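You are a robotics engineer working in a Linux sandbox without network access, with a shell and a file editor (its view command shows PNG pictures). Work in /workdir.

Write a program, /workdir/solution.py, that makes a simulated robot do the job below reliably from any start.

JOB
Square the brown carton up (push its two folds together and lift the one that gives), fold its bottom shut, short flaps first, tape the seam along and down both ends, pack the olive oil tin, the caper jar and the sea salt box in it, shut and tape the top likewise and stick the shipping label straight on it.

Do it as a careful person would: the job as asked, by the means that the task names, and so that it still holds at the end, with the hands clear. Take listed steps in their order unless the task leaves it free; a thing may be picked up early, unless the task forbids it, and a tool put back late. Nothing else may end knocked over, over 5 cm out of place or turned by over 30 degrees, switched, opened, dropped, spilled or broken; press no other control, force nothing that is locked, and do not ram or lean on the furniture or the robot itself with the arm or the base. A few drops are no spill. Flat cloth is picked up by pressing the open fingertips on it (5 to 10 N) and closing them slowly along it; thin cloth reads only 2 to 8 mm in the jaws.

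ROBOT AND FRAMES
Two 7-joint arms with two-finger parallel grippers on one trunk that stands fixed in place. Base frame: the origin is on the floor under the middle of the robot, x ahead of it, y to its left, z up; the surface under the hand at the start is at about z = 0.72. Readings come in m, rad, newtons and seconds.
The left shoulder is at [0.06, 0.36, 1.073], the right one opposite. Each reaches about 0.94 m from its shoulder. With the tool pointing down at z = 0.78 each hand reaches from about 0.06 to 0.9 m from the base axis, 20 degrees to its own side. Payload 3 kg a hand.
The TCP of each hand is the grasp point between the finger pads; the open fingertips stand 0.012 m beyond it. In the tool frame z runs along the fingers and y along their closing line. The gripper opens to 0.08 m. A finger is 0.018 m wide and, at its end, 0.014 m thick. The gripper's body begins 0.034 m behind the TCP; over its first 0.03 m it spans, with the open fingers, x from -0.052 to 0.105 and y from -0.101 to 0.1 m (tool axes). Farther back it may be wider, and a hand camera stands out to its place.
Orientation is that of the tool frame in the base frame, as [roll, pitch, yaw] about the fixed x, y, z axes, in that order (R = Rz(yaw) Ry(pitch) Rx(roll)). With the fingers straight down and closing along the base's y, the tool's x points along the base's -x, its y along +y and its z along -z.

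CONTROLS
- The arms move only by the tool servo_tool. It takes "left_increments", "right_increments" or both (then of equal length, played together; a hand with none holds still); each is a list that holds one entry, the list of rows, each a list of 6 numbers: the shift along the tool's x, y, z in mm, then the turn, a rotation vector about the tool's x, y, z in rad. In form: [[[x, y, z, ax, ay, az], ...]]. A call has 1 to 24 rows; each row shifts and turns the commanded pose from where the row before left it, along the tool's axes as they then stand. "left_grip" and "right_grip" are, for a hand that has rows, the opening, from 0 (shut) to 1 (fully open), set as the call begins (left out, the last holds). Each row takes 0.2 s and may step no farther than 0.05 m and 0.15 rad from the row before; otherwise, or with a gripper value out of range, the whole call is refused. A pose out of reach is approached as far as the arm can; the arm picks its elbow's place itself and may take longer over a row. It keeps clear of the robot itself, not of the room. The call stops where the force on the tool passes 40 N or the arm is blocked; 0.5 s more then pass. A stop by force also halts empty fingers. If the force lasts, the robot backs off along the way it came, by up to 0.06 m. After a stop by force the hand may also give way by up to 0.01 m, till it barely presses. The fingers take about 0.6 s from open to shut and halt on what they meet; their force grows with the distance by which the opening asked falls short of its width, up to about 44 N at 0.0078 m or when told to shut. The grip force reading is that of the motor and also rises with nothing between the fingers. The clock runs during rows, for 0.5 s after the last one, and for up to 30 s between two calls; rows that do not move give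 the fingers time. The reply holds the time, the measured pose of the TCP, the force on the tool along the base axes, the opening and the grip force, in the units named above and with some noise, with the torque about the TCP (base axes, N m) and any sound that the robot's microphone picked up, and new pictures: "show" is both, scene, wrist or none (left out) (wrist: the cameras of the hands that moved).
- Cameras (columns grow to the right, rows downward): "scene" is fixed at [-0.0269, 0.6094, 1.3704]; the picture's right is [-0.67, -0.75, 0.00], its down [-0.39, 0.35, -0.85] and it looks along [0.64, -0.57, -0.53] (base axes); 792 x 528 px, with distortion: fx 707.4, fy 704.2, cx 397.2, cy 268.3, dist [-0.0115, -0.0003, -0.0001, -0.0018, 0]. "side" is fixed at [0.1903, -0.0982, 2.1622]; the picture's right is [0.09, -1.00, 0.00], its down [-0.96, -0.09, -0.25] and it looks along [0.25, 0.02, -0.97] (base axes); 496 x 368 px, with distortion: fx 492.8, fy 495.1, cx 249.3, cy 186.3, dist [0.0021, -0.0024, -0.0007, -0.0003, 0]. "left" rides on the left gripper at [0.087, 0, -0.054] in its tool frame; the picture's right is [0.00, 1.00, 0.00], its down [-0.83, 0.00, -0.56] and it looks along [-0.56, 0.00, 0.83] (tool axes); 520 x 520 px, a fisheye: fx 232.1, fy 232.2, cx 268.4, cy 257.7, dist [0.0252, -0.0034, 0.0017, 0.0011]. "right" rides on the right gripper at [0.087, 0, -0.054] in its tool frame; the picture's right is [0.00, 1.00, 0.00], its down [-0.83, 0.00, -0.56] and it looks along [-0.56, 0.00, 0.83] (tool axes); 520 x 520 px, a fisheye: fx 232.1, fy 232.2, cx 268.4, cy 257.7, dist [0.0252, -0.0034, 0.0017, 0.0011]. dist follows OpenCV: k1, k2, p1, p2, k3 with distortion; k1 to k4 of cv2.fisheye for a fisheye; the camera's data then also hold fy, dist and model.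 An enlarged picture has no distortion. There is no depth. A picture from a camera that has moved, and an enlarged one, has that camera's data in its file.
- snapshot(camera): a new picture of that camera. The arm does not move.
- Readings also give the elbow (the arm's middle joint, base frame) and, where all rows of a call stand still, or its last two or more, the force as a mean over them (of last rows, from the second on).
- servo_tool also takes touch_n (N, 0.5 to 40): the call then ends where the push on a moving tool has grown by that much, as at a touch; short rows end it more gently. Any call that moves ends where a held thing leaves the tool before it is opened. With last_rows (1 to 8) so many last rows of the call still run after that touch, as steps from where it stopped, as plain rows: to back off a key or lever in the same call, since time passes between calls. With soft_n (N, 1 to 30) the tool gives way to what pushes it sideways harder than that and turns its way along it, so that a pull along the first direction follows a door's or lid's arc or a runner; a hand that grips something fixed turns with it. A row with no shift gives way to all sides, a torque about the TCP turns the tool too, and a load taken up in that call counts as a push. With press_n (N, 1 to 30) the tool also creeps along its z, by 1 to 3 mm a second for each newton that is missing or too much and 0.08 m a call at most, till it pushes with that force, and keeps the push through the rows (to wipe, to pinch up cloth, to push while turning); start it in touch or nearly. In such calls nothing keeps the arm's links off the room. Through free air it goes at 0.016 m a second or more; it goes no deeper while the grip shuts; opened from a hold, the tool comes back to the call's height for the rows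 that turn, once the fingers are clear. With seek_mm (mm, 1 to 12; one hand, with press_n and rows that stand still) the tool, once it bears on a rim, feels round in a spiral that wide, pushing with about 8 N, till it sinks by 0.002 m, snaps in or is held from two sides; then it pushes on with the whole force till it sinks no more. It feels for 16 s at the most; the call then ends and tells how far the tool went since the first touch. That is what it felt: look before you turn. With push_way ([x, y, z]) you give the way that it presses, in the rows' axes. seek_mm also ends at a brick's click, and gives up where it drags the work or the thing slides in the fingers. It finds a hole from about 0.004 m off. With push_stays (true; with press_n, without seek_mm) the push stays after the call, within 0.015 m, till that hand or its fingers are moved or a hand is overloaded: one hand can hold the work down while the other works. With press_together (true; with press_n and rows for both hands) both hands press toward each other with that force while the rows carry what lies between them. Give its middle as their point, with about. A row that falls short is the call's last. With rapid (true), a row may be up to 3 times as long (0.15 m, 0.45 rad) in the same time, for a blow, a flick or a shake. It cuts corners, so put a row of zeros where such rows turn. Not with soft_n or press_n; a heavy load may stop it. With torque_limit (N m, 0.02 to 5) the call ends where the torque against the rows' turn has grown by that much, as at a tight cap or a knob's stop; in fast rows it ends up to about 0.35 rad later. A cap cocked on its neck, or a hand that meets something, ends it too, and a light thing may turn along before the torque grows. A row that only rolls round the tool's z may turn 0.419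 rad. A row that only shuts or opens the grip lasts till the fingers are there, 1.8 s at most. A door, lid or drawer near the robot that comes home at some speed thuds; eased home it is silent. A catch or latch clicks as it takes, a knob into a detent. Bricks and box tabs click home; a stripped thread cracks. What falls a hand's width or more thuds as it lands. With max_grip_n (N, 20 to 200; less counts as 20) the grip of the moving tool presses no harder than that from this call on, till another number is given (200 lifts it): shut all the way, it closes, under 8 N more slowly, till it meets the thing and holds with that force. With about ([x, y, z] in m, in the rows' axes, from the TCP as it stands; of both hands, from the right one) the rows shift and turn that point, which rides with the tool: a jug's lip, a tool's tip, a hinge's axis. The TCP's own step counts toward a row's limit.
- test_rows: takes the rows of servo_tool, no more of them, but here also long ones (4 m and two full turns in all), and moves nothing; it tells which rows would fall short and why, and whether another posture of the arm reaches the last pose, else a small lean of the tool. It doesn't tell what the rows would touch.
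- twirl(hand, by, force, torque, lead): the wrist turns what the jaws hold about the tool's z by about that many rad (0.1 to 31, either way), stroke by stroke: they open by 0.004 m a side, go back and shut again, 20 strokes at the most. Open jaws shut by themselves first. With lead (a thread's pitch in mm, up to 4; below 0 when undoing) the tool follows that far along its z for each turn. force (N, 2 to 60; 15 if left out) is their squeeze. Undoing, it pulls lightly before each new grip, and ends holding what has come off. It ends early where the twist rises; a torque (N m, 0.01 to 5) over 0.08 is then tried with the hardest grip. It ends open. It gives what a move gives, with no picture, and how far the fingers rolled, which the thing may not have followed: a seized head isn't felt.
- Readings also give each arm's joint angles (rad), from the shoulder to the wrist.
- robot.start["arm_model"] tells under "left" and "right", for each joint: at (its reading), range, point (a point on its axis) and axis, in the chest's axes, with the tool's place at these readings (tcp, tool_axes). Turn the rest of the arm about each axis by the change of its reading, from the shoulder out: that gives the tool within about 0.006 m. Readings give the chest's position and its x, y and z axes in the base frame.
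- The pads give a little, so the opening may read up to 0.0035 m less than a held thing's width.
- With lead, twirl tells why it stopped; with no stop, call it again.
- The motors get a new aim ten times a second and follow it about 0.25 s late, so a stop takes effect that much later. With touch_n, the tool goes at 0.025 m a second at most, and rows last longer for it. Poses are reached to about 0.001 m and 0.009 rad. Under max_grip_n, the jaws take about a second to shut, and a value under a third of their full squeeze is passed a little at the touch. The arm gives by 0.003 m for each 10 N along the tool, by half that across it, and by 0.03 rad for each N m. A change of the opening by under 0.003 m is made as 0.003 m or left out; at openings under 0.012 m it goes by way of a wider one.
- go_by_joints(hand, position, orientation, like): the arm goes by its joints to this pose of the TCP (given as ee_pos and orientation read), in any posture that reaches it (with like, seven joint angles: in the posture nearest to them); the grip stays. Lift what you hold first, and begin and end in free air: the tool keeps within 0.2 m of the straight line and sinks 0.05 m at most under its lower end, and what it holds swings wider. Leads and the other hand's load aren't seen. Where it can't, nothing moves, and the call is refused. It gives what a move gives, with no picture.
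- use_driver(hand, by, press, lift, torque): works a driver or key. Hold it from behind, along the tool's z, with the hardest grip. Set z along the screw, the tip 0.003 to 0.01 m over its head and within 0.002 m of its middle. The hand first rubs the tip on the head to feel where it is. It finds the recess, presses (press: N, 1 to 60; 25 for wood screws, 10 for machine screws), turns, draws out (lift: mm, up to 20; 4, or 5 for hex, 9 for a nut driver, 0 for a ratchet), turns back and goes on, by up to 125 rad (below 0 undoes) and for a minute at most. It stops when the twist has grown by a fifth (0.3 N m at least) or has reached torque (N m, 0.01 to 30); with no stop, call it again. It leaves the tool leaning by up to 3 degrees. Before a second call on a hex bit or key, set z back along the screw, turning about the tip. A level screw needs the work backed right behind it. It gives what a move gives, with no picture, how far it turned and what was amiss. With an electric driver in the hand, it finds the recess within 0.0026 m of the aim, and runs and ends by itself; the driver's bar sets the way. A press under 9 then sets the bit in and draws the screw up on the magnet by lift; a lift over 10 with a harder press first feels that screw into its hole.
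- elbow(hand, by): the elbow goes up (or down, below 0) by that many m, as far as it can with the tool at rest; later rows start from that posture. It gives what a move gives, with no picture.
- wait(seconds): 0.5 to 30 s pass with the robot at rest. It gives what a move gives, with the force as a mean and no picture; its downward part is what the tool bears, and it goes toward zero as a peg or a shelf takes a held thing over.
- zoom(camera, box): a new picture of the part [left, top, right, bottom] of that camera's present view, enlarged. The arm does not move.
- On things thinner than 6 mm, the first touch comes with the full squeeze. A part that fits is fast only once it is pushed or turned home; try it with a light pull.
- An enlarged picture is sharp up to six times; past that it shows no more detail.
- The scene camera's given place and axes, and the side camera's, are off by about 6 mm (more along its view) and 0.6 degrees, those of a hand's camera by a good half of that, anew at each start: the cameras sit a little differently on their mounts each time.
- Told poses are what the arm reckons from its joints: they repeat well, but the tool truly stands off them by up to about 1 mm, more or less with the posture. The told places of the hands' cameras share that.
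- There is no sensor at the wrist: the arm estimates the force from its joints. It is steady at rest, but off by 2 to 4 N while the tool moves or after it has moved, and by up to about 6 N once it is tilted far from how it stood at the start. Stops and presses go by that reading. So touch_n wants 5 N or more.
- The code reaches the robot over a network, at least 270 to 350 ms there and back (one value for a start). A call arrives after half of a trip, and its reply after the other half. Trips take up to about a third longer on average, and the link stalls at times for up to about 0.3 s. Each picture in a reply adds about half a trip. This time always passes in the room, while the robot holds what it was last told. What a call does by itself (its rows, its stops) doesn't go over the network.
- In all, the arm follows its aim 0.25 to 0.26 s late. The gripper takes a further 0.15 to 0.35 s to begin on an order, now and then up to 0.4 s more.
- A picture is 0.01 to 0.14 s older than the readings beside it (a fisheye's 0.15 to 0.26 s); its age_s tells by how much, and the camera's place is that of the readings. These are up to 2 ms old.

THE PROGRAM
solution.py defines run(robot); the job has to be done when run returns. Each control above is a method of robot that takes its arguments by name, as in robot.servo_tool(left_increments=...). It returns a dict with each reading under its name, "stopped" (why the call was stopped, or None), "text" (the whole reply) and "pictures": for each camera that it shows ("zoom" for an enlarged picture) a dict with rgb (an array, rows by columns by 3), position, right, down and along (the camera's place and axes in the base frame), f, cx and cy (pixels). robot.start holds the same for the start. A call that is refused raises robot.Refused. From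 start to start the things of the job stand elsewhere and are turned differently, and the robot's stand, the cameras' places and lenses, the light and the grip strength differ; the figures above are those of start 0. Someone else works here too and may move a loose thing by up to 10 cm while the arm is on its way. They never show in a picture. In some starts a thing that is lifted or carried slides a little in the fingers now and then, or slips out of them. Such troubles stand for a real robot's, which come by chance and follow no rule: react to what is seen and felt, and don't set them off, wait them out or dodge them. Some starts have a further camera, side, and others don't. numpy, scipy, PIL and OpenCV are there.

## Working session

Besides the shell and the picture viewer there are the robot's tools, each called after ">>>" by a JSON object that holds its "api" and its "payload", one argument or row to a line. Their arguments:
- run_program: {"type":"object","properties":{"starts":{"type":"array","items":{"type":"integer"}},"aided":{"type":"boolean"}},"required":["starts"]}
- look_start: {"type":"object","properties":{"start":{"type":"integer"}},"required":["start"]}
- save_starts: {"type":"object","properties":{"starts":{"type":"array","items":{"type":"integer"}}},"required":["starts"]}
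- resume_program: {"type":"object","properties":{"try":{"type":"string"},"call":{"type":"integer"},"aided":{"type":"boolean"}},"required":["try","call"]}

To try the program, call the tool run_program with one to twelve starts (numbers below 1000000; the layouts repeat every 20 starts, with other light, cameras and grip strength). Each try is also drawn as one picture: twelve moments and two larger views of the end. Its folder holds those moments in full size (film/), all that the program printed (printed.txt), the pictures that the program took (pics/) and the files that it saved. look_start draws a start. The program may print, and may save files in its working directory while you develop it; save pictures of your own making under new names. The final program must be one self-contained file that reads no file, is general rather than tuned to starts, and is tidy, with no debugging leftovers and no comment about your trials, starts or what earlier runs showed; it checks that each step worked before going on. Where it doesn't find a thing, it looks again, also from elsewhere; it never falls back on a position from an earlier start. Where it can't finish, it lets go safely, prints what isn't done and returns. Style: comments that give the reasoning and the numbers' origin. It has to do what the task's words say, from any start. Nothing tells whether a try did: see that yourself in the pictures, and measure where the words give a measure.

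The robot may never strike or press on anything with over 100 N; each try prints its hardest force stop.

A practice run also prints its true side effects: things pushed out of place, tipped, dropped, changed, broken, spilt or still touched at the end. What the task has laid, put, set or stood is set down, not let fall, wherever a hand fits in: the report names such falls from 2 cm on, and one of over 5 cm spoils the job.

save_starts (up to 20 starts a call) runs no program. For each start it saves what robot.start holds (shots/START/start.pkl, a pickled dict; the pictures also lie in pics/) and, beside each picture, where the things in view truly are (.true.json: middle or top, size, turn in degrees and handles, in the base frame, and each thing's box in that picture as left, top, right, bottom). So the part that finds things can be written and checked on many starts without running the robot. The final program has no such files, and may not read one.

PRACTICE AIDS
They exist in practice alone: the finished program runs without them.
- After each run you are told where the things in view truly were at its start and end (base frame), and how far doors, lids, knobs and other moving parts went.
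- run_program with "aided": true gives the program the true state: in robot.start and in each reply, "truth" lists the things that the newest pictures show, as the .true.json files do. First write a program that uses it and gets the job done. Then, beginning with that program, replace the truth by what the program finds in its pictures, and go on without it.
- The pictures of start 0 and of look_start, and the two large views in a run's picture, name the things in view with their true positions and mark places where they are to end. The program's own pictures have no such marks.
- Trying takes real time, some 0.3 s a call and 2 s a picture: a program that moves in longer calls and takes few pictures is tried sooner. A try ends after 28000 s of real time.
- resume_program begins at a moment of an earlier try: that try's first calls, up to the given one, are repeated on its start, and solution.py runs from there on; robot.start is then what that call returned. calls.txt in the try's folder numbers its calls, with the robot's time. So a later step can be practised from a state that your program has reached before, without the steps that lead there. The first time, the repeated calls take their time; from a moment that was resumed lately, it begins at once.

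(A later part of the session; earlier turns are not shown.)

```bash
cd /workdir/dev/src; sed -n 401,800p f_job.py
```

```text
    def nudge(self, goal):
        """Turn the carton on the spot and push it across its seam, between the fingers of both hands."""
        arms, box = self.arms, self.box
        turned = Place(*box.origin[:2], goal.yaw, box.origin[2])
        goal = turned.shifted(0, turned.local(goal.origin)[1])
        self.hover(OPEN, left=raised(nudging(box, 1, 0.04), 0.12), right=raised(nudging(box, -1, 0.04), 0.12))
        arms.both(lambda s, gap: nudging(box, s, gap), [0.02], step=0.02)
        arms.both(lambda s, gap: nudging(box, s, gap), [0.001], step=CREEP)
        arms.both(lambda s, place: nudging(place, s, 0), between(box, turned, 12) + [goal], step=0.01, rest=1)
        arms.both(lambda s, gap: nudging(goal, s, gap), [0.02], step=0.01)
        self.box = goal
        self.see_carton()

    def return_to(self, goal):
        """The gun can be worked only within 20 mm and 8 degrees of the planned place."""
        if self.box.apart(goal) > 0.02 or abs(self.box.yaw - goal.yaw) > 8:
            if abs(goal.local(self.box.origin)[0]) > 0.012:
                self.nudge(self.cleared(plan_return, self.clouds, self.box, goal))
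            self.nudge(goal)

    def lay_on_end(self):
        arms = self.arms
        if self.posture != 'upended':
            return
        self.nudge(self.cleared(plan_clamping, self.clouds, self.box))
        goal = self.cleared(plan_on_end, self.clouds, self.box)
        box = self.box
        arms.go(left=raised(clamping(box, 1, 0.04), 0.12), right=raised(clamping(box, -1, 0.04), 0.12), grip=0.05)
        arms.both(lambda s, gap: clamping(box, s, gap), [0.02], step=0.025)
        # 5 mm into each wall make 8 N, which hold the empty carton.
        arms.both(lambda s, gap: clamping(box, s, gap), [-0.005], step=0.003, rest=2)
        self.put_back = lambda: self.set_down(*HANDS)
        middle = box.level(RIM_UPENDED - HEIGHT / 2)
        way = quarter_turn(middle, goal.level(TABLE + END))
        arms.move(**{hand: carried(arms.aim[hand], middle.origin, way) for hand in HANDS}, step=0.014, turn=0.09)
        arms.move(**{hand: raised(arms.aim[hand], -0.012) for hand in HANDS}, step=0.003, rest=1)
        self.put_back = None
        arms.move(**{hand: [moved(arms.aim[hand], goal.y * SIDE[hand] * 0.025),
                            moved(arms.aim[hand], goal.y * SIDE[hand] * 0.06 + Z * 0.15)] for hand in HANDS}, step=0.025)
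        self.expect('on end', goal, [0, 0, 0, 0])
        self.see_carton()

    def stand_up(self):
        if self.posture != 'on end':
            return
        self.packing_place = goal = self.cleared(plan_top, self.clouds)
        for name, place in list(self.room.goods.items()):
            if crowding(self.room, name, place, goal) > 8:
                self.set_aside(name, sweep(self.clouds.top, goal)())
        point = self.box.at(0.016 - HEIGHT / 2 + SHORT_DROP - FLAP, 0, HALF_L + BOARD / 2)
        self.tip_over(self.box, point, goal.shifted(0, 0, 3).level(TABLE + BOARD + HEIGHT / 2))
        self.expect('upright', goal, [0, 0, 0, 0, 0])
        self.see_carton()

    # ------------------------------------------------------------ flaps

    def fold_bottom_short(self):
        arms, box = self.arms, self.box

        def hands(s, at):
            return short_push(box, s, *at)
        self.hover(OPEN, left=raised(hands(1, (0, 0.04)), 0.12), right=raised(hands(-1, (0, 0.04)), 0.12))
        arms.both(hands, [(0, 0.03)], step=0.03)
        arms.both(hands, [(0, 0)], step=0.005)
        # A crease keeps 55 % of its bend, so they go to 150 degrees to rest nearly level.
        arms.both(hands, [(bend, 0) for bend in (*range(3, 31, 3), *range(35, 151, 5))], rest=2)
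        arms.both(hands, [(bend, 0.002) for bend in range(145, 49, -8)])
        self.expect('upended', box, [0, 82, 0, 82, 0])
        self.see_carton()
        if min(self.shape[1], self.shape[3]) < 45 or abs(self.shape[0]) > 10:
            raise Trouble('the short flaps did not fold')

    def shift_to_station(self):
        arms = self.arms
        self.station = goal = self.cleared(plan_bottom, self.clouds).level(RIM_UPENDED)
        pinch = upright_pinch(self.box, 1)
        arms.park(RIGHT)
        self.hover(0.04, left=raised(pinch, 0.1))
        arms.move(left=pinch, step=SLOW)
        self.pinch_flap()
        arms.move(left=raised(upright_pinch(goal, 1), 0.001), step=0.015, turn=0.08, rest=1)
        self.put_back = None
        arms.grip(LEFT, 0.04)
        self.box = goal
        self.see_carton()
        if self.box.apart(goal) > 0.015 or abs(self.box.yaw - goal.yaw) > 5:
            raise Trouble('the carton did not come along')

    def splay(self):
        """Bend the long flaps outward, out of the way of the hand that packs."""
        arms, box = self.arms, self.box

        def hands(s, at):
            return splaying(box, s, *at)
        self.hover(0.06, left=raised(hands(1, (0, 0)), 0.1), right=raised(hands(-1, (0, 0)), 0.1))
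        arms.both(lambda s, z: raised(hands(s, (0, 0.018)), z), [0.04], step=0.02)
        arms.both(hands, [(0, 0.018), *((bend, 0) for bend in (*range(0, -31, -3), *range(-35, -141, -5)))], step=0.005, rest=2)
        arms.both(hands, [(bend, 0.003) for bend in range(-140, -59, 8)], step=0.02)
        self.expect('upright', box, [0, 0, -77, 0, -77])
        self.see_carton()
        if max(self.shape[2], self.shape[4]) > -60:
            raise Trouble('the long flaps did not stay out')

    def unsplay(self):
        arms, box = self.arms, self.box
        start = min(self.shape[2], self.shape[4])

        def hands(s, at):
            return unsplaying(box, s, *at)
        self.hover(0.06, left=raised(hands(1, (start, 0.015)), 0.15), right=raised(hands(-1, (start, 0.015)), 0.15))
        arms.both(lambda s, z: raised(hands(s, (start, 0.015)), z), [0.04])
        arms.both(hands, [(start, 0.015)], step=0.008)
        # They spring back by 25 degrees.
        arms.both(hands, [(bend, 0) for bend in (*np.arange(start, 23, 4), 24)], step=0.005, rest=2)
        arms.both(hands, [(bend, 0) for bend in range(24, -25, -8)])
        self.expect('upright', box, [0, 0, -2, 0, -2])
        self.see_carton()
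        if min(self.shape[2], self.shape[4]) < -25:
            raise Trouble('the long flaps did not come up')

    def fold_top_short(self):
        arms, box = self.arms, self.box
        # The near flap can go deep, over the jar; the far one meets the salt box soon after 100 degrees.
        for hand, other, s, deepest in ((LEFT, RIGHT, -1, 112), (RIGHT, LEFT, 1, 101)):
            arms.park(other)
            arms.go(**{hand: short_press(box, s, 0, 0.08)}, grip=0)
            arms.move(**{hand: short_press(box, s, 0, 0.015)}, step=0.02)
            arms.move(**{hand: short_press(box, s, 0)}, step=0.003)
            arms.move(**{hand: [short_press(box, s, bend) for bend in (*range(2, 41, 2), *range(43, deepest + 1, 3))]}, rest=2)
            arms.move(**{hand: [*(short_press(box, s, bend, 0.003) for bend in range(deepest, 45, -8)), short_press(box, s, 45, 0.1)]})
        self.expect('upright', box, [0, 52, -2, 58, -2])
        self.see_carton()
        if min(self.shape[1], self.shape[3]) < 35:
            raise Trouble('the short flaps did not fold')

    def fold_long(self):
        """Shut the long flaps over the short ones; ends with the left hand holding both down."""
        arms, box = self.arms, self.box
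        bends = (0, *range(2, 39, 2))
        arms.go(right=moved(long_press(box, -1, 0, 0.1), -box.y * 0.14), grip=0.06)
        # The long flaps jam on short ones that are not level, so the left hand holds those down at first.
        held = bool(max(self.shape[2], self.shape[4]) < 25)
        self.hover(OPEN, left=hold_short(box, 0.12, 0.01, 18))
        if held:
            arms.move(left=hold_short(box, 0.055, 0.01, 18), step=0.02)
            arms.move(left=[hold_short(box, 0.006, 0.008, 18), hold_short(box, 0.004, -0.005, 18), hold_short(box, 0, -0.005, 5),
                            hold_short(box, -0.006)], step=0.005, turn=0.05)
        arms.move(right=[moved(long_press(box, -1, 0, 0.02), -box.y * 0.05), long_press(box, -1, 0, 0.015)])
        arms.move(right=[long_press(box, -1, bend) for bend in bends], step=0.003)
        arms.move(left=[hold_short(box, 0.07)] * held + [moved(hold_short(box, 0.12), box.y * 0.04)], step=0.02)
        arms.move(left=long_press(box, 1, 0, 0.012), grip=0.06)
        arms.move(left=[long_press(box, 1, bend) for bend in bends], step=0.003)
        arms.both(lambda s, bend: long_press(box, s, bend), range(41, 93, 3), rest=2)
        hold = hold_long(box, -0.008)

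        def letting_go(s):
            return [*(long_press(box, s, bend, 0.004) for bend in range(85, 34, -8)), moved(long_press(box, s, 35, 0.03), box.y * s * 0.03)]
        if self.posture == 'upended':
            # The empty carton stays put only if the hold comes down evenly on both flaps.
            arms.move(left=letting_go(1), right=letting_go(-1))
            arms.go(left=hold_long(box, 0.14), right=moved(arms.aim[RIGHT], Z * 0.1 - box.y * 0.1), grip=OPEN)
            arms.move(left=hold_long(box, 0.06), step=0.02)
            arms.move(left=hold, step=0.005, rest=2)
        else:
            # The top's short flaps would push the long ones open again, so the right hand keeps its flap down meanwhile.
            arms.move(right=moved(long_press(box, -1, 92), box.axes @ vec(0.045, -0.012, 0)), step=0.008)
            arms.move(left=letting_go(1))
            arms.go(left=backed(hold, 0.12), grip=OPEN)
            arms.move(left=backed(hold, 0.03), step=0.01)
            arms.move(left=hold, step=CREEP, rest=2)
            arms.move(right=[backed(arms.aim[RIGHT], 0.05), raised(backed(arms.aim[RIGHT], 0.08), 0.12)], step=0.02)
        # Shut flaps push back with 10 to 20 N; one that is stuck on the other's edge stands 20 mm higher.
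        if arms.force(LEFT)[2] > 25:
            raise Trouble('the long flaps jam')
        self.expect(self.posture, box, SHUT)
        self.see_carton([RIGHT])

    # ------------------------------------------------------------ tape and label

    def take_gun(self):
        """The left hand holds the flaps meanwhile, so this step looks after its own second tries."""
        arms, room = self.arms, self.room
        for _ in range(TRIES):
            room.gun, view = self.seek('tape gun', lambda views: find_gun(views, room.on_table), RIGHT, room.gun.at(0.08, 0), True)
            arms.go(right=self.over_gun(0.2), grip=0.04)
            # Someone may move it while the hand is on its way, so the last look is from 15 mm over its roll.
            for height in (0.11, 0.055):
                arms.move(right=self.over_gun(height), step=0.02, rest=2)
                place = refit(gun_model, room.gun, 'red', view, self.view(RIGHT))
                if not place:
                    break
                room.gun = place
            if not place or arms.move(right=self.over_gun(0.008), step=CREEP, touch_n=8)['stopped']:
                continue
            arms.move(right=self.over_gun(0), step=CREEP)
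            self.put_back = self.put_gun
            arms.grip(RIGHT, 0)
            for heights, step in (((0.04,), 0.008), ((0.1, 0.2, 0.3), 0.025)):
                if self.has_gun():
                    arms.move(right=[self.over_gun(height, True) for height in heights], step=step)
            if self.has_gun():
                return
            self.put_back = None
            arms.grip(RIGHT, 0.04)
        raise Trouble('the tape gun does not stay between the fingers')

    def over_gun(self, height, full=False):
        """The hand over the gun's grip. Where that folds the elbow too far, a full hand is farther out and an empty one leans less."""
        gun = self.room.gun
        grip = holding((gun.origin, gun.axes), GUN_GRASP)
        pose = raised(grip, height)
        while stretch(RIGHT, pose) < min(0.26, stretch(RIGHT, grip)):
            pose = moved(pose, gun.x * 0.003) if full else (pose[0], rot(gun.y, 1) @ pose[1])
        return pose

    def has_gun(self):
        """Its handle is 22 mm thick; a gun that is twisted in the jaws forces them apart."""
        return 0.018 < self.arms.opening(RIGHT) < 0.0255

    def put_gun(self):
        arms = self.arms
        arms.rise(RIGHT)
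        if arms.opening(RIGHT) > 0.018:
            arms.go(right=self.over_gun(0.36, True), step=0.03, turn=0.1)
            arms.move(right=[self.over_gun(height, True) for height in (0.2, 0.12)], step=0.03)
            arms.move(right=self.over_gun(0.06, True), step=SLOW)
            arms.move(right=self.over_gun(0.001, True), step=0.005, touch_n=10)
        self.put_back = None
        arms.grip(RIGHT, 0.04)
        if arms.aim[RIGHT][0][2] < GUN_Z + 0.06:
            arms.move(right=[self.over_gun(height) for height in (0.06, 0.11, 0.2)], step=0.03)
        arms.rise(RIGHT)

    def roll_tape(self):
        """One strip: up the far end, along the seam and down the near end.

        The tape sticks under about 4 N. A push on an end wall twists the long gun and forces
        the jaws apart, by 5 degrees in the weakest grip, so such a grip aims deeper.
        """
        arms, box, r = self.arms, self.box, ROLLER_R
        give = np.interp(arms.reading['right_finger_force'], [21, 36], [0.007, 0])

        def gun(x, z, lean):
            return holding(gun_at(box, x, z, lean), GUN_GRASP)
        arms.go(right=[moved(gun(0.06, 0.11, -10), -box.y * 0.1), gun(END + 0.01, 0.07, -12), gun(END + r + 0.012, 0.02, -18)],
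                step=0.03, turn=0.1)
        if not self.has_gun():
            raise Trouble('the tape gun slipped')
        arms.move(right=gun(END + r + 0.012, -0.04, -25), step=0.02)
        arms.move(right=gun(END + r - 0.009, -0.04, -25), step=0.003, rest=2)
        arms.heard = ''
        # The roller clears the step at the ends of the flaps: pushed ahead of the hand, it would jam there.
        arms.move(right=[gun(END + r - 0.009 - give, -0.004, -25), gun(END + r - 0.006 - give, 0.006, -24),
                         gun(END + 0.004 - give / 3, r + 0.005, -20), gun(END - 0.012, r + 0.005, -12),
                         gun(END - 0.018, r - 0.004, -10), gun(0.05, r - 0.004, -5)], step=0.005, rest=2)
        if 'rip' not in arms.heard:
            raise Trouble('the tape did not come off the roll')
        # The first 55 mm of tape hold the flaps, so the left hand can make way.
        arms.move(left=hold_long(box, 0.04), step=0.01)
        arms.go(left=[moved(hold_long(box, 0.08), box.y * 0.15), moved(hold_side(box, 0.08), box.y * 0.1), hold_side(box, 0.015)])
        arms.move(left=hold_side(box, -0.008), step=0.003, rest=2)
        arms.move(right=[gun(-0.04, r - 0.004, 15), gun(0.01 - END, r - 0.004, 30)], step=0.008)
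        # On the near end the gun leans far over, which keeps its blade off the tape and halves the twist.
        wall = -END - r
        arms.move(right=[gun(wall + r / 2, r - 0.005, 40), gun(wall - 0.004, 0.002, 54), gun(wall - 0.005, -0.006, 72),
                         gun(wall + 0.004 + give / 3, -0.008, 72), gun(wall + 0.004 + give * 0.7, -0.05, 72)],
                  step=0.0035, turn=0.08, rest=2)
        # Leaning back brings the blade onto the tape; failing that, it tears as the gun leaves.
        arms.heard = ''
        for lean in (48, 43, 39, 36):
            arms.move(right=gun(wall + 0.0055 + give * 1.3, -0.05, lean), step=0.006, turn=0.05, rest=2)
            if 'snap' in arms.heard:
                break
        arms.move(right=gun(-END - 0.03, -0.05, lean), step=CREEP)
        arms.move(right=[gun(-END - 0.04, 0.05, 30), moved(gun(-END, 0.08, 0), -box.y * 0.2)], step=0.03, turn=0.1)
        arms.move(left=hold_side(box, 0.05), step=0.02)

    def shut_and_tape(self):
        arms = self.arms
        self.return_to(self.station if self.posture == 'upended' else self.packing_place)
        if min(self.shape[2], self.shape[4]) < 80:
            self.fold_long()
        else:
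            arms.park(RIGHT)
            arms.go(left=hold_long(self.box, 0.1), grip=OPEN)
            arms.move(left=hold_long(self.box, 0.02), step=0.02)
            arms.move(left=hold_long(self.box, -0.008), step=CREEP, rest=2)
        self.take_gun()
        self.roll_tape()
        arms.park(LEFT)
        self.put_gun()
        for hand in HANDS:
            arms.ease(hand, vantage(self.box.at(SIDE[hand] * 0.09, 0), self.box.yaw + 135 - 90 * SIDE[hand], 0.11, 0.16, 20))
        views = self.see_carton(views=[self.view(hand) for hand in HANDS])
        seam, *legs = tape_cover(self.box, views)
        if seam < 0.85 or min(legs) < 0.03:
            raise Trouble(f'the tape covers {seam:.0%} of the seam and runs {min(legs) * 1000:.0f} mm down one end')

    def label_spot(self):
        """As on the leaflet, the label goes lengthwise in the middle of one half of the top; this is its far end."""
        return self.box.shifted(LABEL_L / 2, HALF_W + BOARD - LABEL_W / 2)

    def label_on_top(self):
        views, z = self.see_carton(), RIM_UPRIGHT + BOARD
        guess = self.label_spot().shifted(-LABEL_L / 2, 0).numbers
        found = best_fit([(label_model(z), guess)], views, 'white', (0.02, 0.02, 5), 0.5)
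        return Place(*found[0]) if found else find_label(views, lambda x, y: Place(x, y, 0).apart(self.box) < END, z)

    def take_label(self):
        arms, room = self.arms, self.room
        goal = self.cleared(plan_labelling, self.clouds, self.box)
        if goal is not self.box:
            self.nudge(goal)
        arms.park(RIGHT)
        room.label, _ = self.seek('label', lambda views: find_label(views, room.on_table), LEFT, room.label.origin)
        fetch, pull = label_way(room.label)
        arms.go(left=[raised(fetch[0], 0.15), fetch[0]], grip=0.04)
        arms.move(left=fetch[1], step=0.01)
        arms.move(left=fetch[2:], step=0.005, rest=1)
        arms.grip(LEFT, 0)
        arms.move(left=pull, step=0.005)

    def lay_label(self):
        """The label hangs at 47 degrees: its far end touches first, and then the hand lets it down."""
        arms, spot = self.arms, self.label_spot()

        def laying(x, z, pitch):
            return label_pinch(spot, x, 0, z, pitch)
        arms.go(left=laying(-0.067, 0.11, 35), step=0.02, turn=0.07, rest=3)
        arms.move(left=[laying(-0.067, 0.069, 35), laying(-0.078, 0.054, 35), laying(-0.086, 0.038, 40),
                        laying(-0.089, 0.025, 48), laying(-0.088, 0.017, 55)], step=CREEP, turn=0.04, rest=2)
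        arms.grip(LEFT, 0.012)
        arms.move(left=laying(-0.118, 0.02, 55), step=0.003, rest=2)
        arms.move(left=[laying(-0.135, 0.035, 55), laying(-0.135, 0.1, 70)], step=0.01)

    def stick_label(self):
        arms = self.arms
        # On a second try the label may be between the fingers or on the carton already.
        if arms.opening(LEFT) > 0.003 and not self.label_on_top():
            self.take_label()
        if arms.opening(LEFT) < 0.003:
            arms.park(RIGHT)
            self.lay_label()
        for x in (-0.019, -0.057, -0.09):
            pressing = top_grip(self.label_spot().shifted(x, 0), RIM_UPRIGHT - 0.003, 0)
            arms.go(left=raised(pressing, 0.04), grip=0.03, step=0.03)
            arms.move(left=raised(pressing, 0.02), step=0.01)
            arms.move(left=pressing, step=CREEP, rest=2)
            arms.move(left=raised(pressing, 0.04), step=0.01)
        label = self.label_on_top()
        if not label:
            raise Trouble('the label is not on the carton')
        askew = abs(wrap(label.yaw - self.box.yaw, period=180))
        if askew > 4:
            print(f'The label sits {askew:.0f} degrees askew; it cannot be peeled off again.')

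    def steps(self):
        return [('finding the things', self.survey),
                ('squaring the carton', self.square),
                ('turning its bottom up', self.upend),
                ('folding the short bottom flaps', self.fold_bottom_short),
                ('moving it to where it is taped', self.shift_to_station),
                ('shutting and taping the bottom', self.shut_and_tape),
                ('laying it on its end', self.lay_on_end),
                ('standing it on its bottom', self.stand_up),
                ('opening the top', self.splay),
                *((f'packing the {name}', lambda name=name: self.pack(name)) for name in GOODS),
                ('raising the long top flaps', self.unsplay),
                ('folding the short top flaps', self.fold_top_short),
                ('shutting and taping the top', self.shut_and_tape),
                ('sticking the label on', self.stick_label)]


def run(robot):
    job = Job(robot)
    steps = job.steps()
    for k, (name, step) in enumerate(steps):
        try:
            job.do(name, step)
        except Trouble as trouble:
            print(f'{trouble}. Not done: ' + ', '.join(name for name, _ in steps[k:]))
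            return
    print('The carton is packed, taped and labelled.')
```

```bash
cd /workdir/dev/src; cat d_poses.py
```

```text
# ---------------------------------------------------------------- how the hands meet the carton
# A standing carton is given as a Place: the middle of its rim (the upper hinges
# of the long flaps), x along the seam. s is +1 or -1 for the wall at +y or -y
# (long flaps) or at +x or -x (short flaps). A flap's bend counts inward.

def touching(turn, point, normal, opening=0.0, toward=None):
    """The pose whose fingertips just meet the plane through point; with toward, only the finger on that side."""
    tips = np.array([(x, s * (opening / 2 + y), TIP) for s in (1, -1) for x in (-0.009, 0.009) for y in (0, 0.014)])
    if toward is not None:
        tips = tips[tips[:, 1] * (turn[:, 1] @ toward) > 0]
    tips = tips @ turn.T
    middle = tips.mean(0)
    return point - middle + normal * (middle @ normal - (tips @ normal).min()), turn


def leaning(place, s, lean):
    """Fingers down, closing along the place's x, leaning out toward s * y, the camera on that side too."""
    return place.axes @ rot(X, -s * lean) @ frame(-Z, s * Y)


def long_flap(box, s, bend):
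    """The hinge of a long flap, its outer normal and its direction."""
    turn = box.axes @ rot(X, s * bend)
    return box.at(0, s * HALF_W), turn @ (s * Y), turn @ Z


def short_flap(box, s, bend, aside):
    turn = box.axes @ rot(Y, -s * bend)
    return box.at(s * HALF_L, aside, -SHORT_DROP), turn @ (s * X), turn @ Z


def vantage(point, azimuth, out=0.12, up=0.236, lean=18):
    """A hand whose camera looks at the point from that side, over its own fingers."""
    place = Place(*point[:2], azimuth, point[2])
    return place.at(out, 0, up), place.axes @ rot(Y, lean) @ frame(-Z, X)


def sliding(flat, s, stance, z=0.0):
    """An open hand on the flat carton; 2.5 mm into its surface, which is higher on the right, make 6 N."""
    ahead, aside, *swings = stance
    point = flat.at(ahead * (s < 0), s * 0.115 - HALF_W + aside, TIP + (0.007 if s > 0 else 0.01) + z)
    return point, rot(Z, swings[s < 0]) @ leaning(flat, s, 0)


# While the carton rises both hands drift to the right by this much, which keeps the left one off the goods.
SQUARE_DRIFT = 0.07


def drift(rise):
    return np.interp(rise, [8, 40], [0, SQUARE_DRIFT])


def at_fold(flat, s, lean, y, z):
    """The inner corners of the fingertips at a fold of the lying carton."""
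    turn = leaning(flat, s, lean)
    return flat.at(0, y, z) - turn @ vec(-0.009, 0, TIP), turn


def squaring(flat, rise, slack=0.0):
    """Both hands' poses when the short walls have risen by this much.

    Past 60 degrees the left wall would meet the hand's body, so from 56 on the
    left hand lifts its fold and the carton rocks over its right bottom edge. That
    hand leans only once the drift is over, for the lean brings its tips down to
    the table. The arms give 0.5 mm a newton: 11 mm of squeeze is the 20 N that
    let the right fingers lift their fold at first.
    """
    wall = math.radians(np.interp(rise, [0, 56, 72], [0, 56, 62]))
    rock = math.radians(rise) - wall
    squeeze = np.interp(rise, [8, 14, 25, 60, 90, 125], [0.011, 0.006, 0.003, 0.002, 0.002, 0.001]) - slack
    corner = -HALF_L - drift(rise)
    left = at_fold(flat, 1, np.interp(rise, [42, 56, 66], [0, 9, 14]),
                   corner + 2 * HALF_L * math.cos(rock) + 0.003 * math.sin(math.radians(rise)) - squeeze,
                   (2 * HALF_L - 0.003) * math.sin(rock) + 0.0037)
    right = at_fold(flat, -1, np.interp(rise, [20, 60], [8, 0]),
                    corner - 2 * HALF_W * math.cos(wall) - 0.004 * math.sin(math.radians(min(rise, 90))) + squeeze,
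                    (2 * HALF_W - 0.005) * math.sin(wall) + 0.004)
    return left, right


SWINGS = (-20, -28, -12, -35, -5)           # beyond these the hand's body would meet the flap


def level_pinch(place, point, swing):
    """The left hand level, its jaws one above the other and its camera on the left, at a level flap."""
    return point, place.axes @ rot(Z, swing) @ frame(X, Y)


def upright_pinch(box, s):
    return box.at(0, s * (HALF_W + BOARD / 2), FLAP - 0.018), box.axes @ down(180)


def short_push(box, s, bend, away=0.0):
    """The inner finger of an open hand on the outside of a short flap.

    It stands 10 mm toward the corner that is too wide, so that the flap, as it
    comes down between the long walls, wedges the carton square.
    """
    hinge, normal, way = short_flap(box, s, bend, s * 0.01)
    reach = np.interp(bend, [90, 120, 150], [0.055, 0.05, 0.044])
    turn = box.axes @ rot(Y, s * 25) @ frame(-Z, -s * Y)
    return touching(turn, hinge + normal * (BOARD + away) + way * reach, normal, OPEN, -s * box.x)


def short_press(box, s, bend, lift=0.0):
    """The shut fingers' end on the top edge of a short flap; near its shut position on its face."""
    hinge, normal, way = short_flap(box, s, bend, 0.02)
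    lean = np.interp(bend, [0, 25, 60, 90], [20, 30, 25, 15])
    turn = box.axes @ rot(Y, s * lean) @ frame(-Z, Y)
    if bend + lean < 85:
        position = hinge + normal * BOARD + way * (FLAP - SHORT_DROP) - turn[:, 2] * TIP
    else:
        position = touching(turn, hinge + normal * BOARD + way * np.interp(bend, [60, 80], [0.06, 0.052]), normal)[0]
    return position + Z * (lift - np.interp(bend, [15, 40, 70], [0.003, 0.002, 0.001])), turn


def long_press(box, s, bend, lift=0.0):
    """The fingers' ends on a long flap.

    A push from the side would slide the empty carton, so there they bear on the
    flap's top edge from above and hold it by friction. The two hands lean
    apart, the left one less: its wrist would pass through straight and flip.
    """
    hinge, normal, way = long_flap(box, s, bend)
    lean = np.interp(bend, [0, 25, 38, 80], [20, 28, 28, 30] if s > 0 else [20, 35, 42, 58])
    turn = leaning(box, s, lean)
    empty = box.origin[2] > RIM_UPRIGHT + 0.01
    if empty and bend + lean < 90:
        depth = np.interp(bend, [15, 40, 70], [0.005, 0.003, 0.001])
        return hinge + normal * BOARD + way * FLAP + turn @ vec(0.003, 0, -TIP) + Z * (lift - depth), turn
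    reach = np.interp(bend + lean, [90, 115], [0.066, 0.056]) if empty else 0.056
    position = touching(turn, hinge + normal * BOARD + way * reach, normal)[0]
    return position + normal * (lift if bend < 45 else 0) + Z * (lift - np.interp(bend, [70, 90], [0.001, 0.002])), turn


def hold_short(box, z, x=0.0, tilt=0.0):
    """The open left hand with a finger on each short flap, close to the left long flap."""
    return touching(box.axes @ rot(X, -8) @ rot(Y, tilt) @ frame(-Z, Y), box.at(x, 0.028, z), Z, OPEN)


def hold_long(box, z):
    """The open left hand with a finger on each long flap, leaning away from the right arm's way."""
    return touching(box.axes @ rot(Z, -48) @ rot(Y, -42) @ frame(-Z, X), box.at(-0.04, 0, BOARD + z), Z, OPEN)


def hold_side(box, z):
    """The open left hand on the left rim, clear of the tape."""
    return touching(leaning(box, 1, 35), box.at(0, 0.055, BOARD + z), Z, OPEN)


def at_wall(box, s, gap, lean, opening, x=0.0, z=-0.025):
    return touching(leaning(box, s, lean), box.at(x, s * (HALF_W + BOARD + gap), z), s * box.y, opening)


def nudging(box, s, gap):
    return at_wall(box, s, gap, 30 if box.origin[2] > RIM_UPRIGHT + 0.01 else 15, OPEN)


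def clamping(box, s, gap):
    """Nearly level, so that the fingers' ends bear on the wall: their sides are too smooth to hold it."""
    return at_wall(box, s, gap, 82, 0.05, x=-0.055, z=-0.02)


def splaying(box, s, bend, away=0.0):
    """The fingers on the inside of a long flap that is bent outward (below 0)."""
    hinge, normal, way = long_flap(box, s, bend)
    point = hinge + way * np.interp(bend, [-150, -90], [0.045, 0.055]) - normal * away
    return touching(leaning(box, s, np.interp(bend, [-90, -20], [3, 20])), point, -normal, 0.06)


def unsplaying(box, s, bend, away=0.0):
    """The side of the fingers at the edge of a splayed long flap; once it is up, their tips on its outside."""
    hinge, normal, way = long_flap(box, s, bend)
    turn = leaning(box, s, 25)
    if bend < -25:
        return hinge + way * FLAP + normal * BOARD + turn[:, 0] * (0.009 + away), turn
    return touching(turn, hinge + way * 0.058 + normal * (BOARD + away), normal, 0.06)


def quarter_turn(start, end):
    """Middles and turns of a carton that is lifted, tipped away from the robot by 90 degrees and lowered.

    start and end are Places at its middle. Midway that is 0.22 m up: its corners
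    hang 0.135 m under it and have to pass over the label feeder.
    """
    way = [(start.origin + Z * 0.02, np.eye(3))]
    for share in np.linspace(0, 1, 16):
        middle = start.origin + (end.origin - start.origin) * share
        middle[2] = TABLE + 0.22
        way.append((middle, rot(Z, start.yaw + (end.yaw - start.yaw) * share) @ rot(Y, 90 * share) @ start.axes.T))
    return way + [(end.origin + Z * 0.012, way[-1][1])]


def carried(pose, about, way):
    return [(middle + turn @ (pose[0] - about), turn @ pose[1]) for middle, turn in way]


# The gun is taken where its handle ends at the roll, as near its centre of weight
# as the fingers get. That leaves 0.2 N m, which a weak grip does not hold, so the hand
# leans back till the camera's housing lies on the handle's end and stops it from tipping.
GUN_GRASP = vec(0.05, 0, 0.002), rot(Y, -19) @ down(0)


def gun_at(box, x, z, lean):
    """The gun's frame with its roller's axis at x along the seam and z over the shut flaps.

    At lean 0 its nose points straight down; a greater lean tips the handle toward the robot.
    """
    axes = box.axes @ rot(Y, -lean) @ np.column_stack([-Z, X, -Y])
    return box.at(x, 0, BOARD + z) - axes @ GUN_ROLLER, axes


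def holding(thing, grasp):
    """The hand's pose that puts a thing, gripped so, at this pose."""
    return thing[0] + thing[1] @ grasp[0], thing[1] @ grasp[1]


def top_grip(place, z, lean, roll=0):
    """The fingertips at the height z over a place, closing across its x, the camera toward +x."""
    turn = place.axes @ rot(X, roll) @ rot(Y, lean) @ frame(-Z, X)
    return place.level(z).origin - turn[:, 2] * TIP, turn


def label_pinch(place, x, y, z, pitch=35):
    """The left hand's fingertips at a point of the place, pointing along its x and pitched down."""
    turn = place.axes @ rot(Y, pitch) @ frame(X, Y)
    return place.at(x, y, z) - turn[:, 2] * TIP, turn


def label_way(label):
    """The hand's way to the label's near end, and back with the label.

    Pinched 20 mm in at a pitch of 35 degrees, its end bends up by 12 mm.
    """
    def at(x, z):
        return label_pinch(label, x - LABEL_L / 2 + 0.02, 0, z + 0.012)
    return ([at(-0.04, 0.03), at(-0.04, -0.006), at(-0.004, -0.006), at(0, 0)],
            [at(-0.01, 0.004), at(-0.03, 0.015), at(-0.06, 0.04), at(-0.08, 0.13)])
```

```bash
cd /workdir/dev/src; cat e_room.py
```

```text
# ---------------------------------------------------------------- room to work

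def dots(blocks, spacing=0.015):
    """Points all over the surfaces of these blocks."""
    points = []
    for corner, *edges in blocks:
        ticks = [np.linspace(0, 1, int(np.linalg.norm(edge) / spacing) + 2) for edge in edges]
        grid = np.stack(np.meshgrid(*ticks), -1).reshape(-1, 3)
        points.append(corner + grid[(grid % 1 == 0).any(1)] @ edges)
    return np.vstack(points)


# In tool axes, from the robot's description and its pictures: the body, the
# plug opposite the camera, the camera, and the wrist behind them.
HAND = dots(np.vstack([cuboid((0, 0, -0.044), (0.05, 0.202, 0.02)), cuboid((0, 0, -0.08), (0.064, 0.202, 0.045)),
                       cuboid((-0.04, 0, -0.075), (0.024, 0.04, 0.05)), cuboid((0.0875, 0, -0.054), (0.035, 0.036, 0.036))]))
WRIST = dots(cuboid((0, 0, -0.19), (0.1, 0.1, 0.17)), 0.03)
FINGER = dots(np.vstack([cuboid((0, 0.007, 0), (0.018, 0.014, 0.024)), cuboid((0, 0.013, -0.025), (0.021, 0.026, 0.018))]))
GUN_BODY = np.vstack([cuboid((0, 0, 0), (0.13, 0.022, 0.032)), disc(GUN_ROLL, 0.055, 0.058),
                      cuboid((0.2, -0.015, 0), (0.09, 0.04, 0.058), rot(Z, -30))])


def hand_dots(poses, opening=OPEN):
    finger = FINGER + Y * opening / 2
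    local = np.vstack([HAND, WRIST, finger, finger * (1, -1, 1)])
    return np.vstack([position + local @ turn.T for position, turn in poses])


def thinned(*clouds):
    """One point for each cube of 8 mm, and only those lower than the leaflet's top, the highest thing there."""
    points = np.vstack(clouds)
    points = points[points[:, 2] < TABLE + 0.28]
    return points[np.unique(np.round(points / 0.008), axis=0, return_index=True)[1]]


def prism(place, x, y, top, corners=4):
    """An upright solid as the rows (normal, offset) of its faces; x and y are half its sides."""
    faces = [(*Z, top)]
    for k in range(corners):
        normal = rot(Z, place.yaw + 360 * k / corners) @ X
        faces.append((*normal, normal @ place.origin + (y if k % 2 else x)))
    return np.array(faces)


def good_solid(name, place):
    length, width, height = GOODS[name]
    if name == TIN:                             # its spout stands out by 12 mm at +x
        return prism(place.shifted(0.006, 0), length / 2 + 0.006, width / 2, TABLE + height)
    return prism(place, length / 2, width / 2, TABLE + height, 8 if name == JAR else 4)


def gap(points, solid):
    return float((points @ solid[:, :3].T - solid[:, 3]).max(1).min()) if len(points) else 1.0


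def nearness(room):
    """Coming within 20 mm of a thing costs more the nearer it is, and 4 mm is too near."""
    return (max(0.02 - room, 0) / 0.008) ** 2 + 100 * (room < 0.004)


CARRY = TABLE + 0.26                        # the TCP's height when it carries a good over the upright flaps

# What it costs to set a good aside: the larger, the harder it is to find room for it.
PRICES = {JAR: 3, SALT: 5, TIN: 7}

# What to do, the goods that are in its way, the points that it passes through, and its cost.
Plan = collections.namedtuple('Plan', 'choice blocking points cost')


class Room:
    """Where the things on the table stand, and how near a set of points comes to them."""

    def __init__(self, front, left, right):
        self.front, self.left, self.right = front, left, right
        self.goods, self.gun, self.label, self.leaflet = {}, None, None, None
        self.stuck = set()                      # goods for which there is no other place

    def on_table(self, x, y, margin=0.0):
        return self.front + margin < x < self.front + 0.7 - margin and self.right + margin < y < self.left - margin

    def solids(self):
        slope = vec(-0.8, 0, 0.6)               # the leaflet leans back by 37 degrees
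        foot, left, right = self.leaflet or (self.front + 0.4, self.left - 0.25, self.right)
        return {
            'leaflet': np.array([(*slope, slope @ vec(foot, 0, TABLE)), (*Y, left), (*-Y, -right), (*Z, TABLE + 0.265)]),
            # The feeder, with the label that juts out of it.
            'feeder': prism(self.label.shifted(0.0275, 0), 0.0595, 0.06, LABEL_Z),
            'label': np.vstack([prism(self.label, LABEL_L / 2, LABEL_W / 2, LABEL_Z), (*-Z, 0.003 - LABEL_Z)]),
            'roll': prism(self.gun.shifted(*GUN_ROLL[:2]), 0.055, 0.055, TABLE + 0.058, 8),
            'handle': prism(self.gun, 0.065, 0.012, TABLE + 0.046),
            'nose': prism(self.gun.shifted(0.2, -0.015, -30), 0.045, 0.02, TABLE + 0.058),
            # On the next table low lids lie from 0.055 m beyond the edge on, and tall pots from 0.125 m.
            'lids': np.array([(*-Y, -self.left - 0.055), (*Z, TABLE + 0.026)]),
            'pots': np.array([(*-Y, -self.left - 0.125), (*Z, TABLE + 0.1)]),
            **{name: good_solid(name, place) for name, place in self.goods.items()}}

    @staticmethod
    def gaps(points, solids):
        low = points[points[:, 2] < TABLE + 0.13]
        return {name: gap(points if name == 'leaflet' else low, solid) for name, solid in solids.items()}

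    def choose(self, options, skip=(), extra=None, dearer=1.0, later=None):
        """The best of (cost, choice, points) options, where points is a function; returns a Plan.

        Goods may be in the way at a price, since they can be set aside. later
        tells what a choice will cost in later steps.
        """
        solids = {name: solid for name, solid in {**self.solids(), **(extra or {})}.items() if name not in skip}
        prices = {name: price * dearer for name, price in PRICES.items() if name not in self.stuck}
        best = Plan(None, [], None, 50.0)
        for cost, choice, points in sorted(options, key=lambda option: option[0]):
            if cost >= best.cost:
                break
            points, blocking = points(), []
            for name, room in self.gaps(points, solids).items():
                price = prices.get(name, math.inf) + max(0.004 - room, 0) / 0.01
                if price < nearness(room):
                    blocking.append(name)
                cost += min(price, nearness(room))
            if cost < best.cost and later:
                cost += later(choice)
            if cost < best.cost:
                best = Plan(choice, blocking, points, cost)
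        return best


def around(place, reach, step=0.01):
    ticks = np.arange(-reach, reach + 1e-6, step)
    return [(place.origin[0] + x, place.origin[1] + y) for x in ticks for y in ticks]


def between(a, b, count):
    return [Place(*(a.numbers + (b.numbers - a.numbers) * k), a.origin[2]) for k in np.linspace(0, 1, count)]


def sweep(cloud, *places):
    return lambda: np.vstack([place.level(0).spread(cloud) for place in places])


def carton_dots(rim, lower, skew=0, long=0):
    return dots(standing_carton(rim, lower)(vec(0, 0, 0, skew, 0, long, 0, long)), 0.02)


def taping_way(box):
    """The gun's frames where it reaches farthest out."""
    r = ROLLER_R
    return [gun_at(box, *spot) for spot in ((END + r + 0.012, -0.04, -25), (END + r + 0.012, 0.02, -18), (END, r, -25),
                                            (-END - r, -0.052, 72), (-END - 0.03, -0.052, 40))]


class Clouds:
    """All that the carton, the hands and the gun pass through in each step, about a place at the origin."""

    def __init__(self):
        here = Place(0, 0, 0)
        upended, upright = here.level(RIM_UPENDED), here.level(RIM_UPRIGHT)
        self.flat = thinned(dots(lying_carton(vec(0, 0, 0, 2)), 0.02))
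        self.squaring = thinned(
            self.flat, dots(lying_carton(vec(0, -SQUARE_DRIFT, 0, 60)), 0.02),
            hand_dots([pose for rise, slack in ((2, 0.021), (14, 0), (25, 0), (40, 0), (56, 0), (60, 0.02))
                       for pose in squaring(here, rise, slack)], 0.05),
            hand_dots([level_pinch(here, vec(x, -SQUARE_DRIFT - 0.07, TABLE + 0.125), 0) for x in (-0.1, -0.15)], 0.04))
        self.upended = thinned(carton_dots(RIM_UPENDED, 0))
        self.skewed = thinned(self.upended, carton_dots(RIM_UPENDED, 0, skew=32),
                              hand_dots([short_push(upended, s, bend) for s in (1, -1) for bend in (0, 150)]))
        gun = dots(GUN_BODY, 0.02)
        taping = [np.vstack([origin + gun @ axes.T for origin, axes in taping_way(box)]
                            + [hand_dots([hold_side(box, -0.008), long_press(box, 1, 90), long_press(box, -1, 90)])])
                  for box in (upended, upright)]
        self.bottom = thinned(self.upended, taping[0])
        self.holding = {box.origin[2]: np.vstack([dots(standing_carton(box.origin[2], 90)(vec(0, 0, 0, 0, 90, 90, 90, 90)), 0.02),
                                                  hand_dots([hold_long(box, 0)])]) for box in (upended, upright)}
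        self.top = thinned(taping[1], *(carton_dots(RIM_UPRIGHT, 90, long=bend) for bend in (-90, -115, -140)),
                           hand_dots([splaying(upright, s, -140) for s in (1, -1)], 0.06))
        clamps = [clamping(upended, s, room) for s in (1, -1) for room in (0, 0.03)]
        middle = upended.level(RIM_UPENDED - HEIGHT / 2)
        self.clamping = thinned(self.upended, hand_dots(clamps, 0.05))
        self.on_end = thinned(dots(carton_on_end(np.zeros(7)), 0.02), hand_dots(
            [carried(pose, middle.origin, quarter_turn(middle, here.level(TABLE + END)))[-1] for pose in clamps], 0.05))
        self.nudging = thinned(dots(cuboid((0, 0, TABLE + 0.053), (2 * END, 0.148, 0.106)), 0.02),
                               hand_dots([nudging(upright, s, room) for s in (1, -1) for room in (0, 0.02)]))


def taping_places(room, clouds, rim):
    """(cost, place) where the right arm can roll the gun over the carton and down both ends.

    By the arm's model that takes 0.42 to 0.48 m from its shoulder: nearer, the
    gun's handle meets the arm, farther, the arm is stretched. The seam has to
    point somewhat left of the line from the shoulder, the more so the nearer.
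    The hand that fetches the gun has to get past the carton and the hand that holds it shut.
    """
    fetching = prism(room.gun.shifted(0.005, 0), 0.085, 0.112, CLEAR + 1)
    for distance, bearing in itertools.product(np.arange(0.42, 0.481, 0.01), np.arange(4, 42, 1.5)):
        x, y, _ = SHOULDER[RIGHT] + rot(Z, bearing) @ X * distance
        place = Place(x, y, 24 + 0.7 * bearing - 130 * (distance - 0.44))
        overhang = room.front + 0.1 - x         # the roller presses 0.085 m before the middle
        cost = ((distance - 0.445) / 0.025) ** 2 + ((bearing - 21) / 14) ** 2 + (max(overhang + 0.02, 0) / 0.02) ** 2
        cost += (max(distance - 0.46, 0) / 0.005) ** 2      # folding may push it 0.01 m farther
        if overhang < 0.015:
            yield cost + nearness(gap(sweep(clouds.holding[rim], place)(), fetching)), place


def pinching_room(flat, swing):
    """How far the left arm is from its limits when it comes to pinch the risen carton's flap.

    By test_rows its wrist meets the trunk before x = 0.09 and the right arm's base beyond
    y = -0.21, and flips where the hand points less than 30 degrees off the arm's line.
    """
    x, y, _ = backed(level_pinch(flat, flat.at(-0.145, -SQUARE_DRIFT - 0.06), swing), 0.207)[0]
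    line = math.degrees(math.atan2(y - SHOULDER[LEFT][1], x - SHOULDER[LEFT][0]))
    return min(x - 0.09, y + 0.21, (flat.yaw + swing - line - 30) * 0.004, 0.06 - y)


def plan_squaring(room, clouds, flat):
    """Where to slide the flat carton so that both hands fit at its folds, and the left one can then turn it."""
    def passing(place):
        # At the start it may lie nearer to a thing than is otherwise allowed.
        return np.vstack([sweep(clouds.squaring, place)(), sweep(clouds.flat * (0.97, 0.97, 1), *between(flat, place, 4)[1:])()])

    options, fold = [], -HALF_L - 2 * HALF_W
    for (x, y), turn in itertools.product(around(flat, 0.15, 0.015), (0, -10, 10, -20, 20, -30, 30, -45, 45)):
        place = Place(x, y, flat.yaw + turn)
        if abs(place.yaw) < 36 and all(room.on_table(*place.at(-HEIGHT / 2, side)[:2]) for side in (HALF_L, fold)):
            spare = min(max(pinching_room(place, swing) for swing in SWINGS), elbow_room(RIGHT, place.at(0, fold)))
            way = place.apart(flat) + abs(turn) * 0.004
            cost = (way > 0.001) * 0.6 + way / 0.08 + (max(0.04 - spare, 0) / 0.025) ** 2 + (place.yaw / 30) ** 2
            if spare > 0.003:
                options.append((cost, place, lambda place=place: passing(place)))
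    return room.choose(options)


def plan_sliding(room, flat, goal):
    """Where on the flat carton, and turned how, the two hands clear the things beside it."""
    places, swings = between(flat, goal, 4), (0, 45, -45, 90, -90)
    options = []
    for stance in itertools.product((0, 0.05), (0, 0.025, -0.025), swings, swings):
        spare = min(elbow_room(RIGHT, sliding(place, -1, stance)[0]) for place in places)
        options.append((np.abs(stance) @ (10, 20, 0.005, 0.005) + (max(0.02 - spare, 0) / 0.012) ** 2, stance,
                        lambda stance=stance: hand_dots([sliding(place, s, stance) for place in places for s in (1, -1)])))
    return room.choose(options)


def plan_bottom(room, clouds):
    """Where to tape the bottom; from there the carton is also turned on the spot to yaw 0."""
    def turning(place):
        return np.vstack([sweep(clouds.bottom, place)(),
                          sweep(clouds.upended, *between(place, Place(*place.origin[:2], 0), 4)[1:])()])
    return room.choose([(cost, place, lambda place=place: turning(place))
                        for cost, place in taping_places(room, clouds, RIM_UPENDED)])


def plan_short_flaps(room, clouds, station):
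    """Near the station, with the seam across the robot so that each hand has one end."""
    def shifting(place):
        return np.vstack([sweep(clouds.skewed, place)(), sweep(clouds.upended, *between(place, station, 5)[1:-1])()])
    places = [Place(x, y, yaw) for x, y in around(station, 0.08, 0.02) for yaw in (70, 80, 90) if x > room.front + 0.1]
    return room.choose([((place.apart(station) / 0.06) ** 2 + abs(place.yaw - 80) / 30, place,
                         lambda place=place: shifting(place)) for place in places])


def plan_clamping(room, clouds, station):
    """The smooth fingers can turn the carton and push it across its seam, but not along it."""
    places = [Place(*station.origin[:2], yaw).shifted(0, aside)
              for yaw in (0, -10, 10) for aside in np.arange(-0.1, 0.121, 0.01)]
    return room.choose([(place.apart(station) / 0.08 + abs(place.yaw) / 15, place, sweep(clouds.clamping, place))
                        for place in places])


def plan_on_end(room, clouds, near):
    places = [Place(x, y, yaw) for x, y in around(near, 0.12, 0.015) for yaw in (-10, 0) if x > max(room.front + 0.06, 0.42)]
    return room.choose([((place.apart(near) / 0.1) ** 2 + (max(0.5 - place.origin[0], 0) / 0.08) ** 2 + abs(place.yaw + 10) / 40,
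                         place, sweep(clouds.on_end, place)) for place in places])


def plan_top(room, clouds):
    """Where to pack the carton and tape its top; its splayed flaps should leave room to take the goods."""
    return room.choose([(cost, place, sweep(clouds.top, place)) for cost, place in taping_places(room, clouds, RIM_UPRIGHT)
                        if stretch(LEFT, top_grip(place, CARRY, 0)) < 0.703],
                       later=lambda box: sum(min(PRICES[name], crowding(room, name, place, box))
                                             for name, place in room.goods.items()))


def pushing(clouds, box, place):
    """The points that the carton and the hands pass as it is turned on the spot and pushed to that place."""
    turned = Place(*box.origin[:2], place.yaw)
    return sweep(clouds.nudging, *between(box, turned, 3), *between(turned, place, 6)[1:])


def plan_return(room, clouds, box, goal):
    """The first of two pushes across the seam that bring the carton to goal; for this one it is turned off the goal's yaw."""
    along = goal.local(box.origin)[0]
    places = [Place(*box.origin[:2], goal.yaw - turn).shifted(0, -along / math.sin(math.radians(turn))) for turn in (60, 45, 30, -20)]
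    return room.choose([(place.apart(box) / 0.08, place, pushing(clouds, box, place))
                        for place in places if room.on_table(*place.origin[:2], 0.05)])


def plan_labelling(room, clouds, box):
    """Where to push the shut carton so that the hand gets past it to the label."""
    fetching = hand_dots(sum(label_way(room.label), []), 0.04)
    options = []
    for yaw, aside in itertools.product(box.yaw + vec(0, -15, 15, -30, -45), np.arange(-0.3, 0.301, 0.01)):
        place = Place(*box.origin[:2], yaw, RIM_UPRIGHT).shifted(0, aside)
        room_left = gap(fetching, prism(place, END, HALF_W + BOARD, RIM_UPRIGHT + BOARD))
        if room_left > 0.012 and room.on_table(*place.origin[:2], 0.06):
            way = abs(aside) + abs(yaw - box.yaw) * 0.003
            if way < 0.001:
                return Plan(box, [], None, 0)
            overhang = max(room.front + END - place.origin[0], 0)
            options.append((way / 0.08 + max(0.03 - room_left, 0) / 0.01 + overhang / 0.03, place, pushing(clouds, box, place)))
    return room.choose(options)


# How each good is taken and laid in. The hand's body is wider than the carton, so the
# fingertips stop 0.06 m over its floor, and the camera keeps them in its near half.
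# The tin is held off its middle, no farther than a 21 N grip bears, picked with a
# lean and laid in without, so that its far end touches down first. The jar comes
# down along the near wall, past the tin, with the hand leaning away from the short
# flap. The salt box lies on the tin. way: x, height and lean of the fingertips.
Packing = collections.namedtuple('Packing', 'behind depth lean force way')
PACKING = {TIN: Packing(0.036, 0.015, -15, 36, ((-0.018, 0.12, 0), (-0.018, 0.082, 0), (-0.005, 0.068, 0), (-0.005, 0.062, 0))),
           JAR: Packing(0, 0.015, 16, 25, ((-0.053, 0.16, 26), (-0.069, 0.13, 26), (-0.073, 0.09, 22), (-0.072, 0.069, 16))),
           SALT: Packing(0.012, 0.017, 0, 20, ((-0.005, 0.125, 0), (-0.005, 0.072, 0)))}


def good_grip(name, place, turn, lean, roll, packing):
    """The hand at a good, its camera turned so far from the good's x; at the middle unless it is for packing.

    A roll lifts one end of the hand's body over a neighbour; the good tips with the jaws as they shut.
    A tin whose spout will point at the jar has to lie 6 mm farther from it.
    """
    behind = PACKING[name].behind + 0.006 * (name == TIN and turn == 180) if packing else 0
    return top_grip(place.shifted(0, 0, turn).shifted(-behind, 0), TABLE + GOODS[name][2] - PACKING[name].depth, lean, roll)


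def reaching(pose):
    """The cost and the points of the left hand's coming down to this pose; its elbow folds no more at a stretch of 0.2 m."""
    fold = min(stretch(LEFT, raised(pose, up)) for up in (0, 0.05, 0.1, 0.15, 0.2))
    if fold < 0.205 or not (within_reach(LEFT, pose) and within_reach(LEFT, raised(pose, 0.1))):
        return None
    return (abs(yaw_of(LEFT, pose[1]) + 110) / 150 + max(0.24 - fold, 0) / 0.02,
            lambda: hand_dots([pose, raised(pose, 0.03), raised(pose, 0.06)], 0.074))


def grips(name, place, packing):
    """Options for taking a good; their choice is (turn, lean, roll)."""
    for grip in itertools.product(range(0, 360, 15 if name == JAR else 180),
                                  [PACKING[name].lean] if packing else (0, 15, -15, 28, -28),
                                  (0, 8, -8, 15, -15) if name == SALT else (0,)):
        way = reaching(good_grip(name, place, *grip, packing))
        if way:
            yield way[0] + abs(grip[1]) / 30 + abs(grip[2]) / 8, grip, way[1]


def plan_pick(room, name, carton, packing):
    """How to take a good; carton is the solid to keep off."""
    return room.choose(grips(name, room.goods[name], packing), skip=(name,), extra={'carton': carton},
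                       dearer=2 if packing else math.inf)


def open_carton(box):
    """With its long flaps splayed."""
    return prism(box, END, HALF_W + BOARD + FLAP, RIM_UPRIGHT + 0.025)


def crowding(room, name, place, box):
    """What it costs to pack a good from that place into the carton there, the other goods left out."""
    return room.choose(grips(name, place, True), skip=GOODS, extra={'carton': open_carton(box)}).cost


def plan_parking(room, name, grip, carton, needed, wanted, box):
    """Where to set a good down: off the needed points, if possible off the wanted ones, and handy for packing at box."""
    start = room.goods[name]
    body = dots(cuboid((0, 0, TABLE + 0.03), (*vec(*GOODS[name][:2]) + 0.02, 0.06)))
    needed, wanted = (points[points[:, 2] < TABLE + 0.09] for points in (needed, wanted))
    options = []
    for x, y, turn in itertools.product(np.arange(room.front + 0.03, 0.8, 0.015), np.arange(room.left - 0.03, -0.2, -0.015),
                                        range(-90, 91, 45 if name == JAR else 22)):
        place = Place(x, y, start.yaw + turn)
        solid, put = good_solid(name, place), reaching(good_grip(name, place, *grip[:2], 0, False))
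        cost = put and place.apart(start) / 0.25 + put[0] + nearness(gap(needed, solid) - 0.004)
        if put and cost < 50:
            options.append((cost + min(nearness(gap(wanted, solid)), 3), place,
                            lambda place=place, put=put: np.vstack([put[1](), sweep(body, place)()])))
    return room.choose(options, skip=(name,), extra={'carton': carton}, dearer=math.inf,
                       later=lambda place: crowding(room, name, place, box))
```

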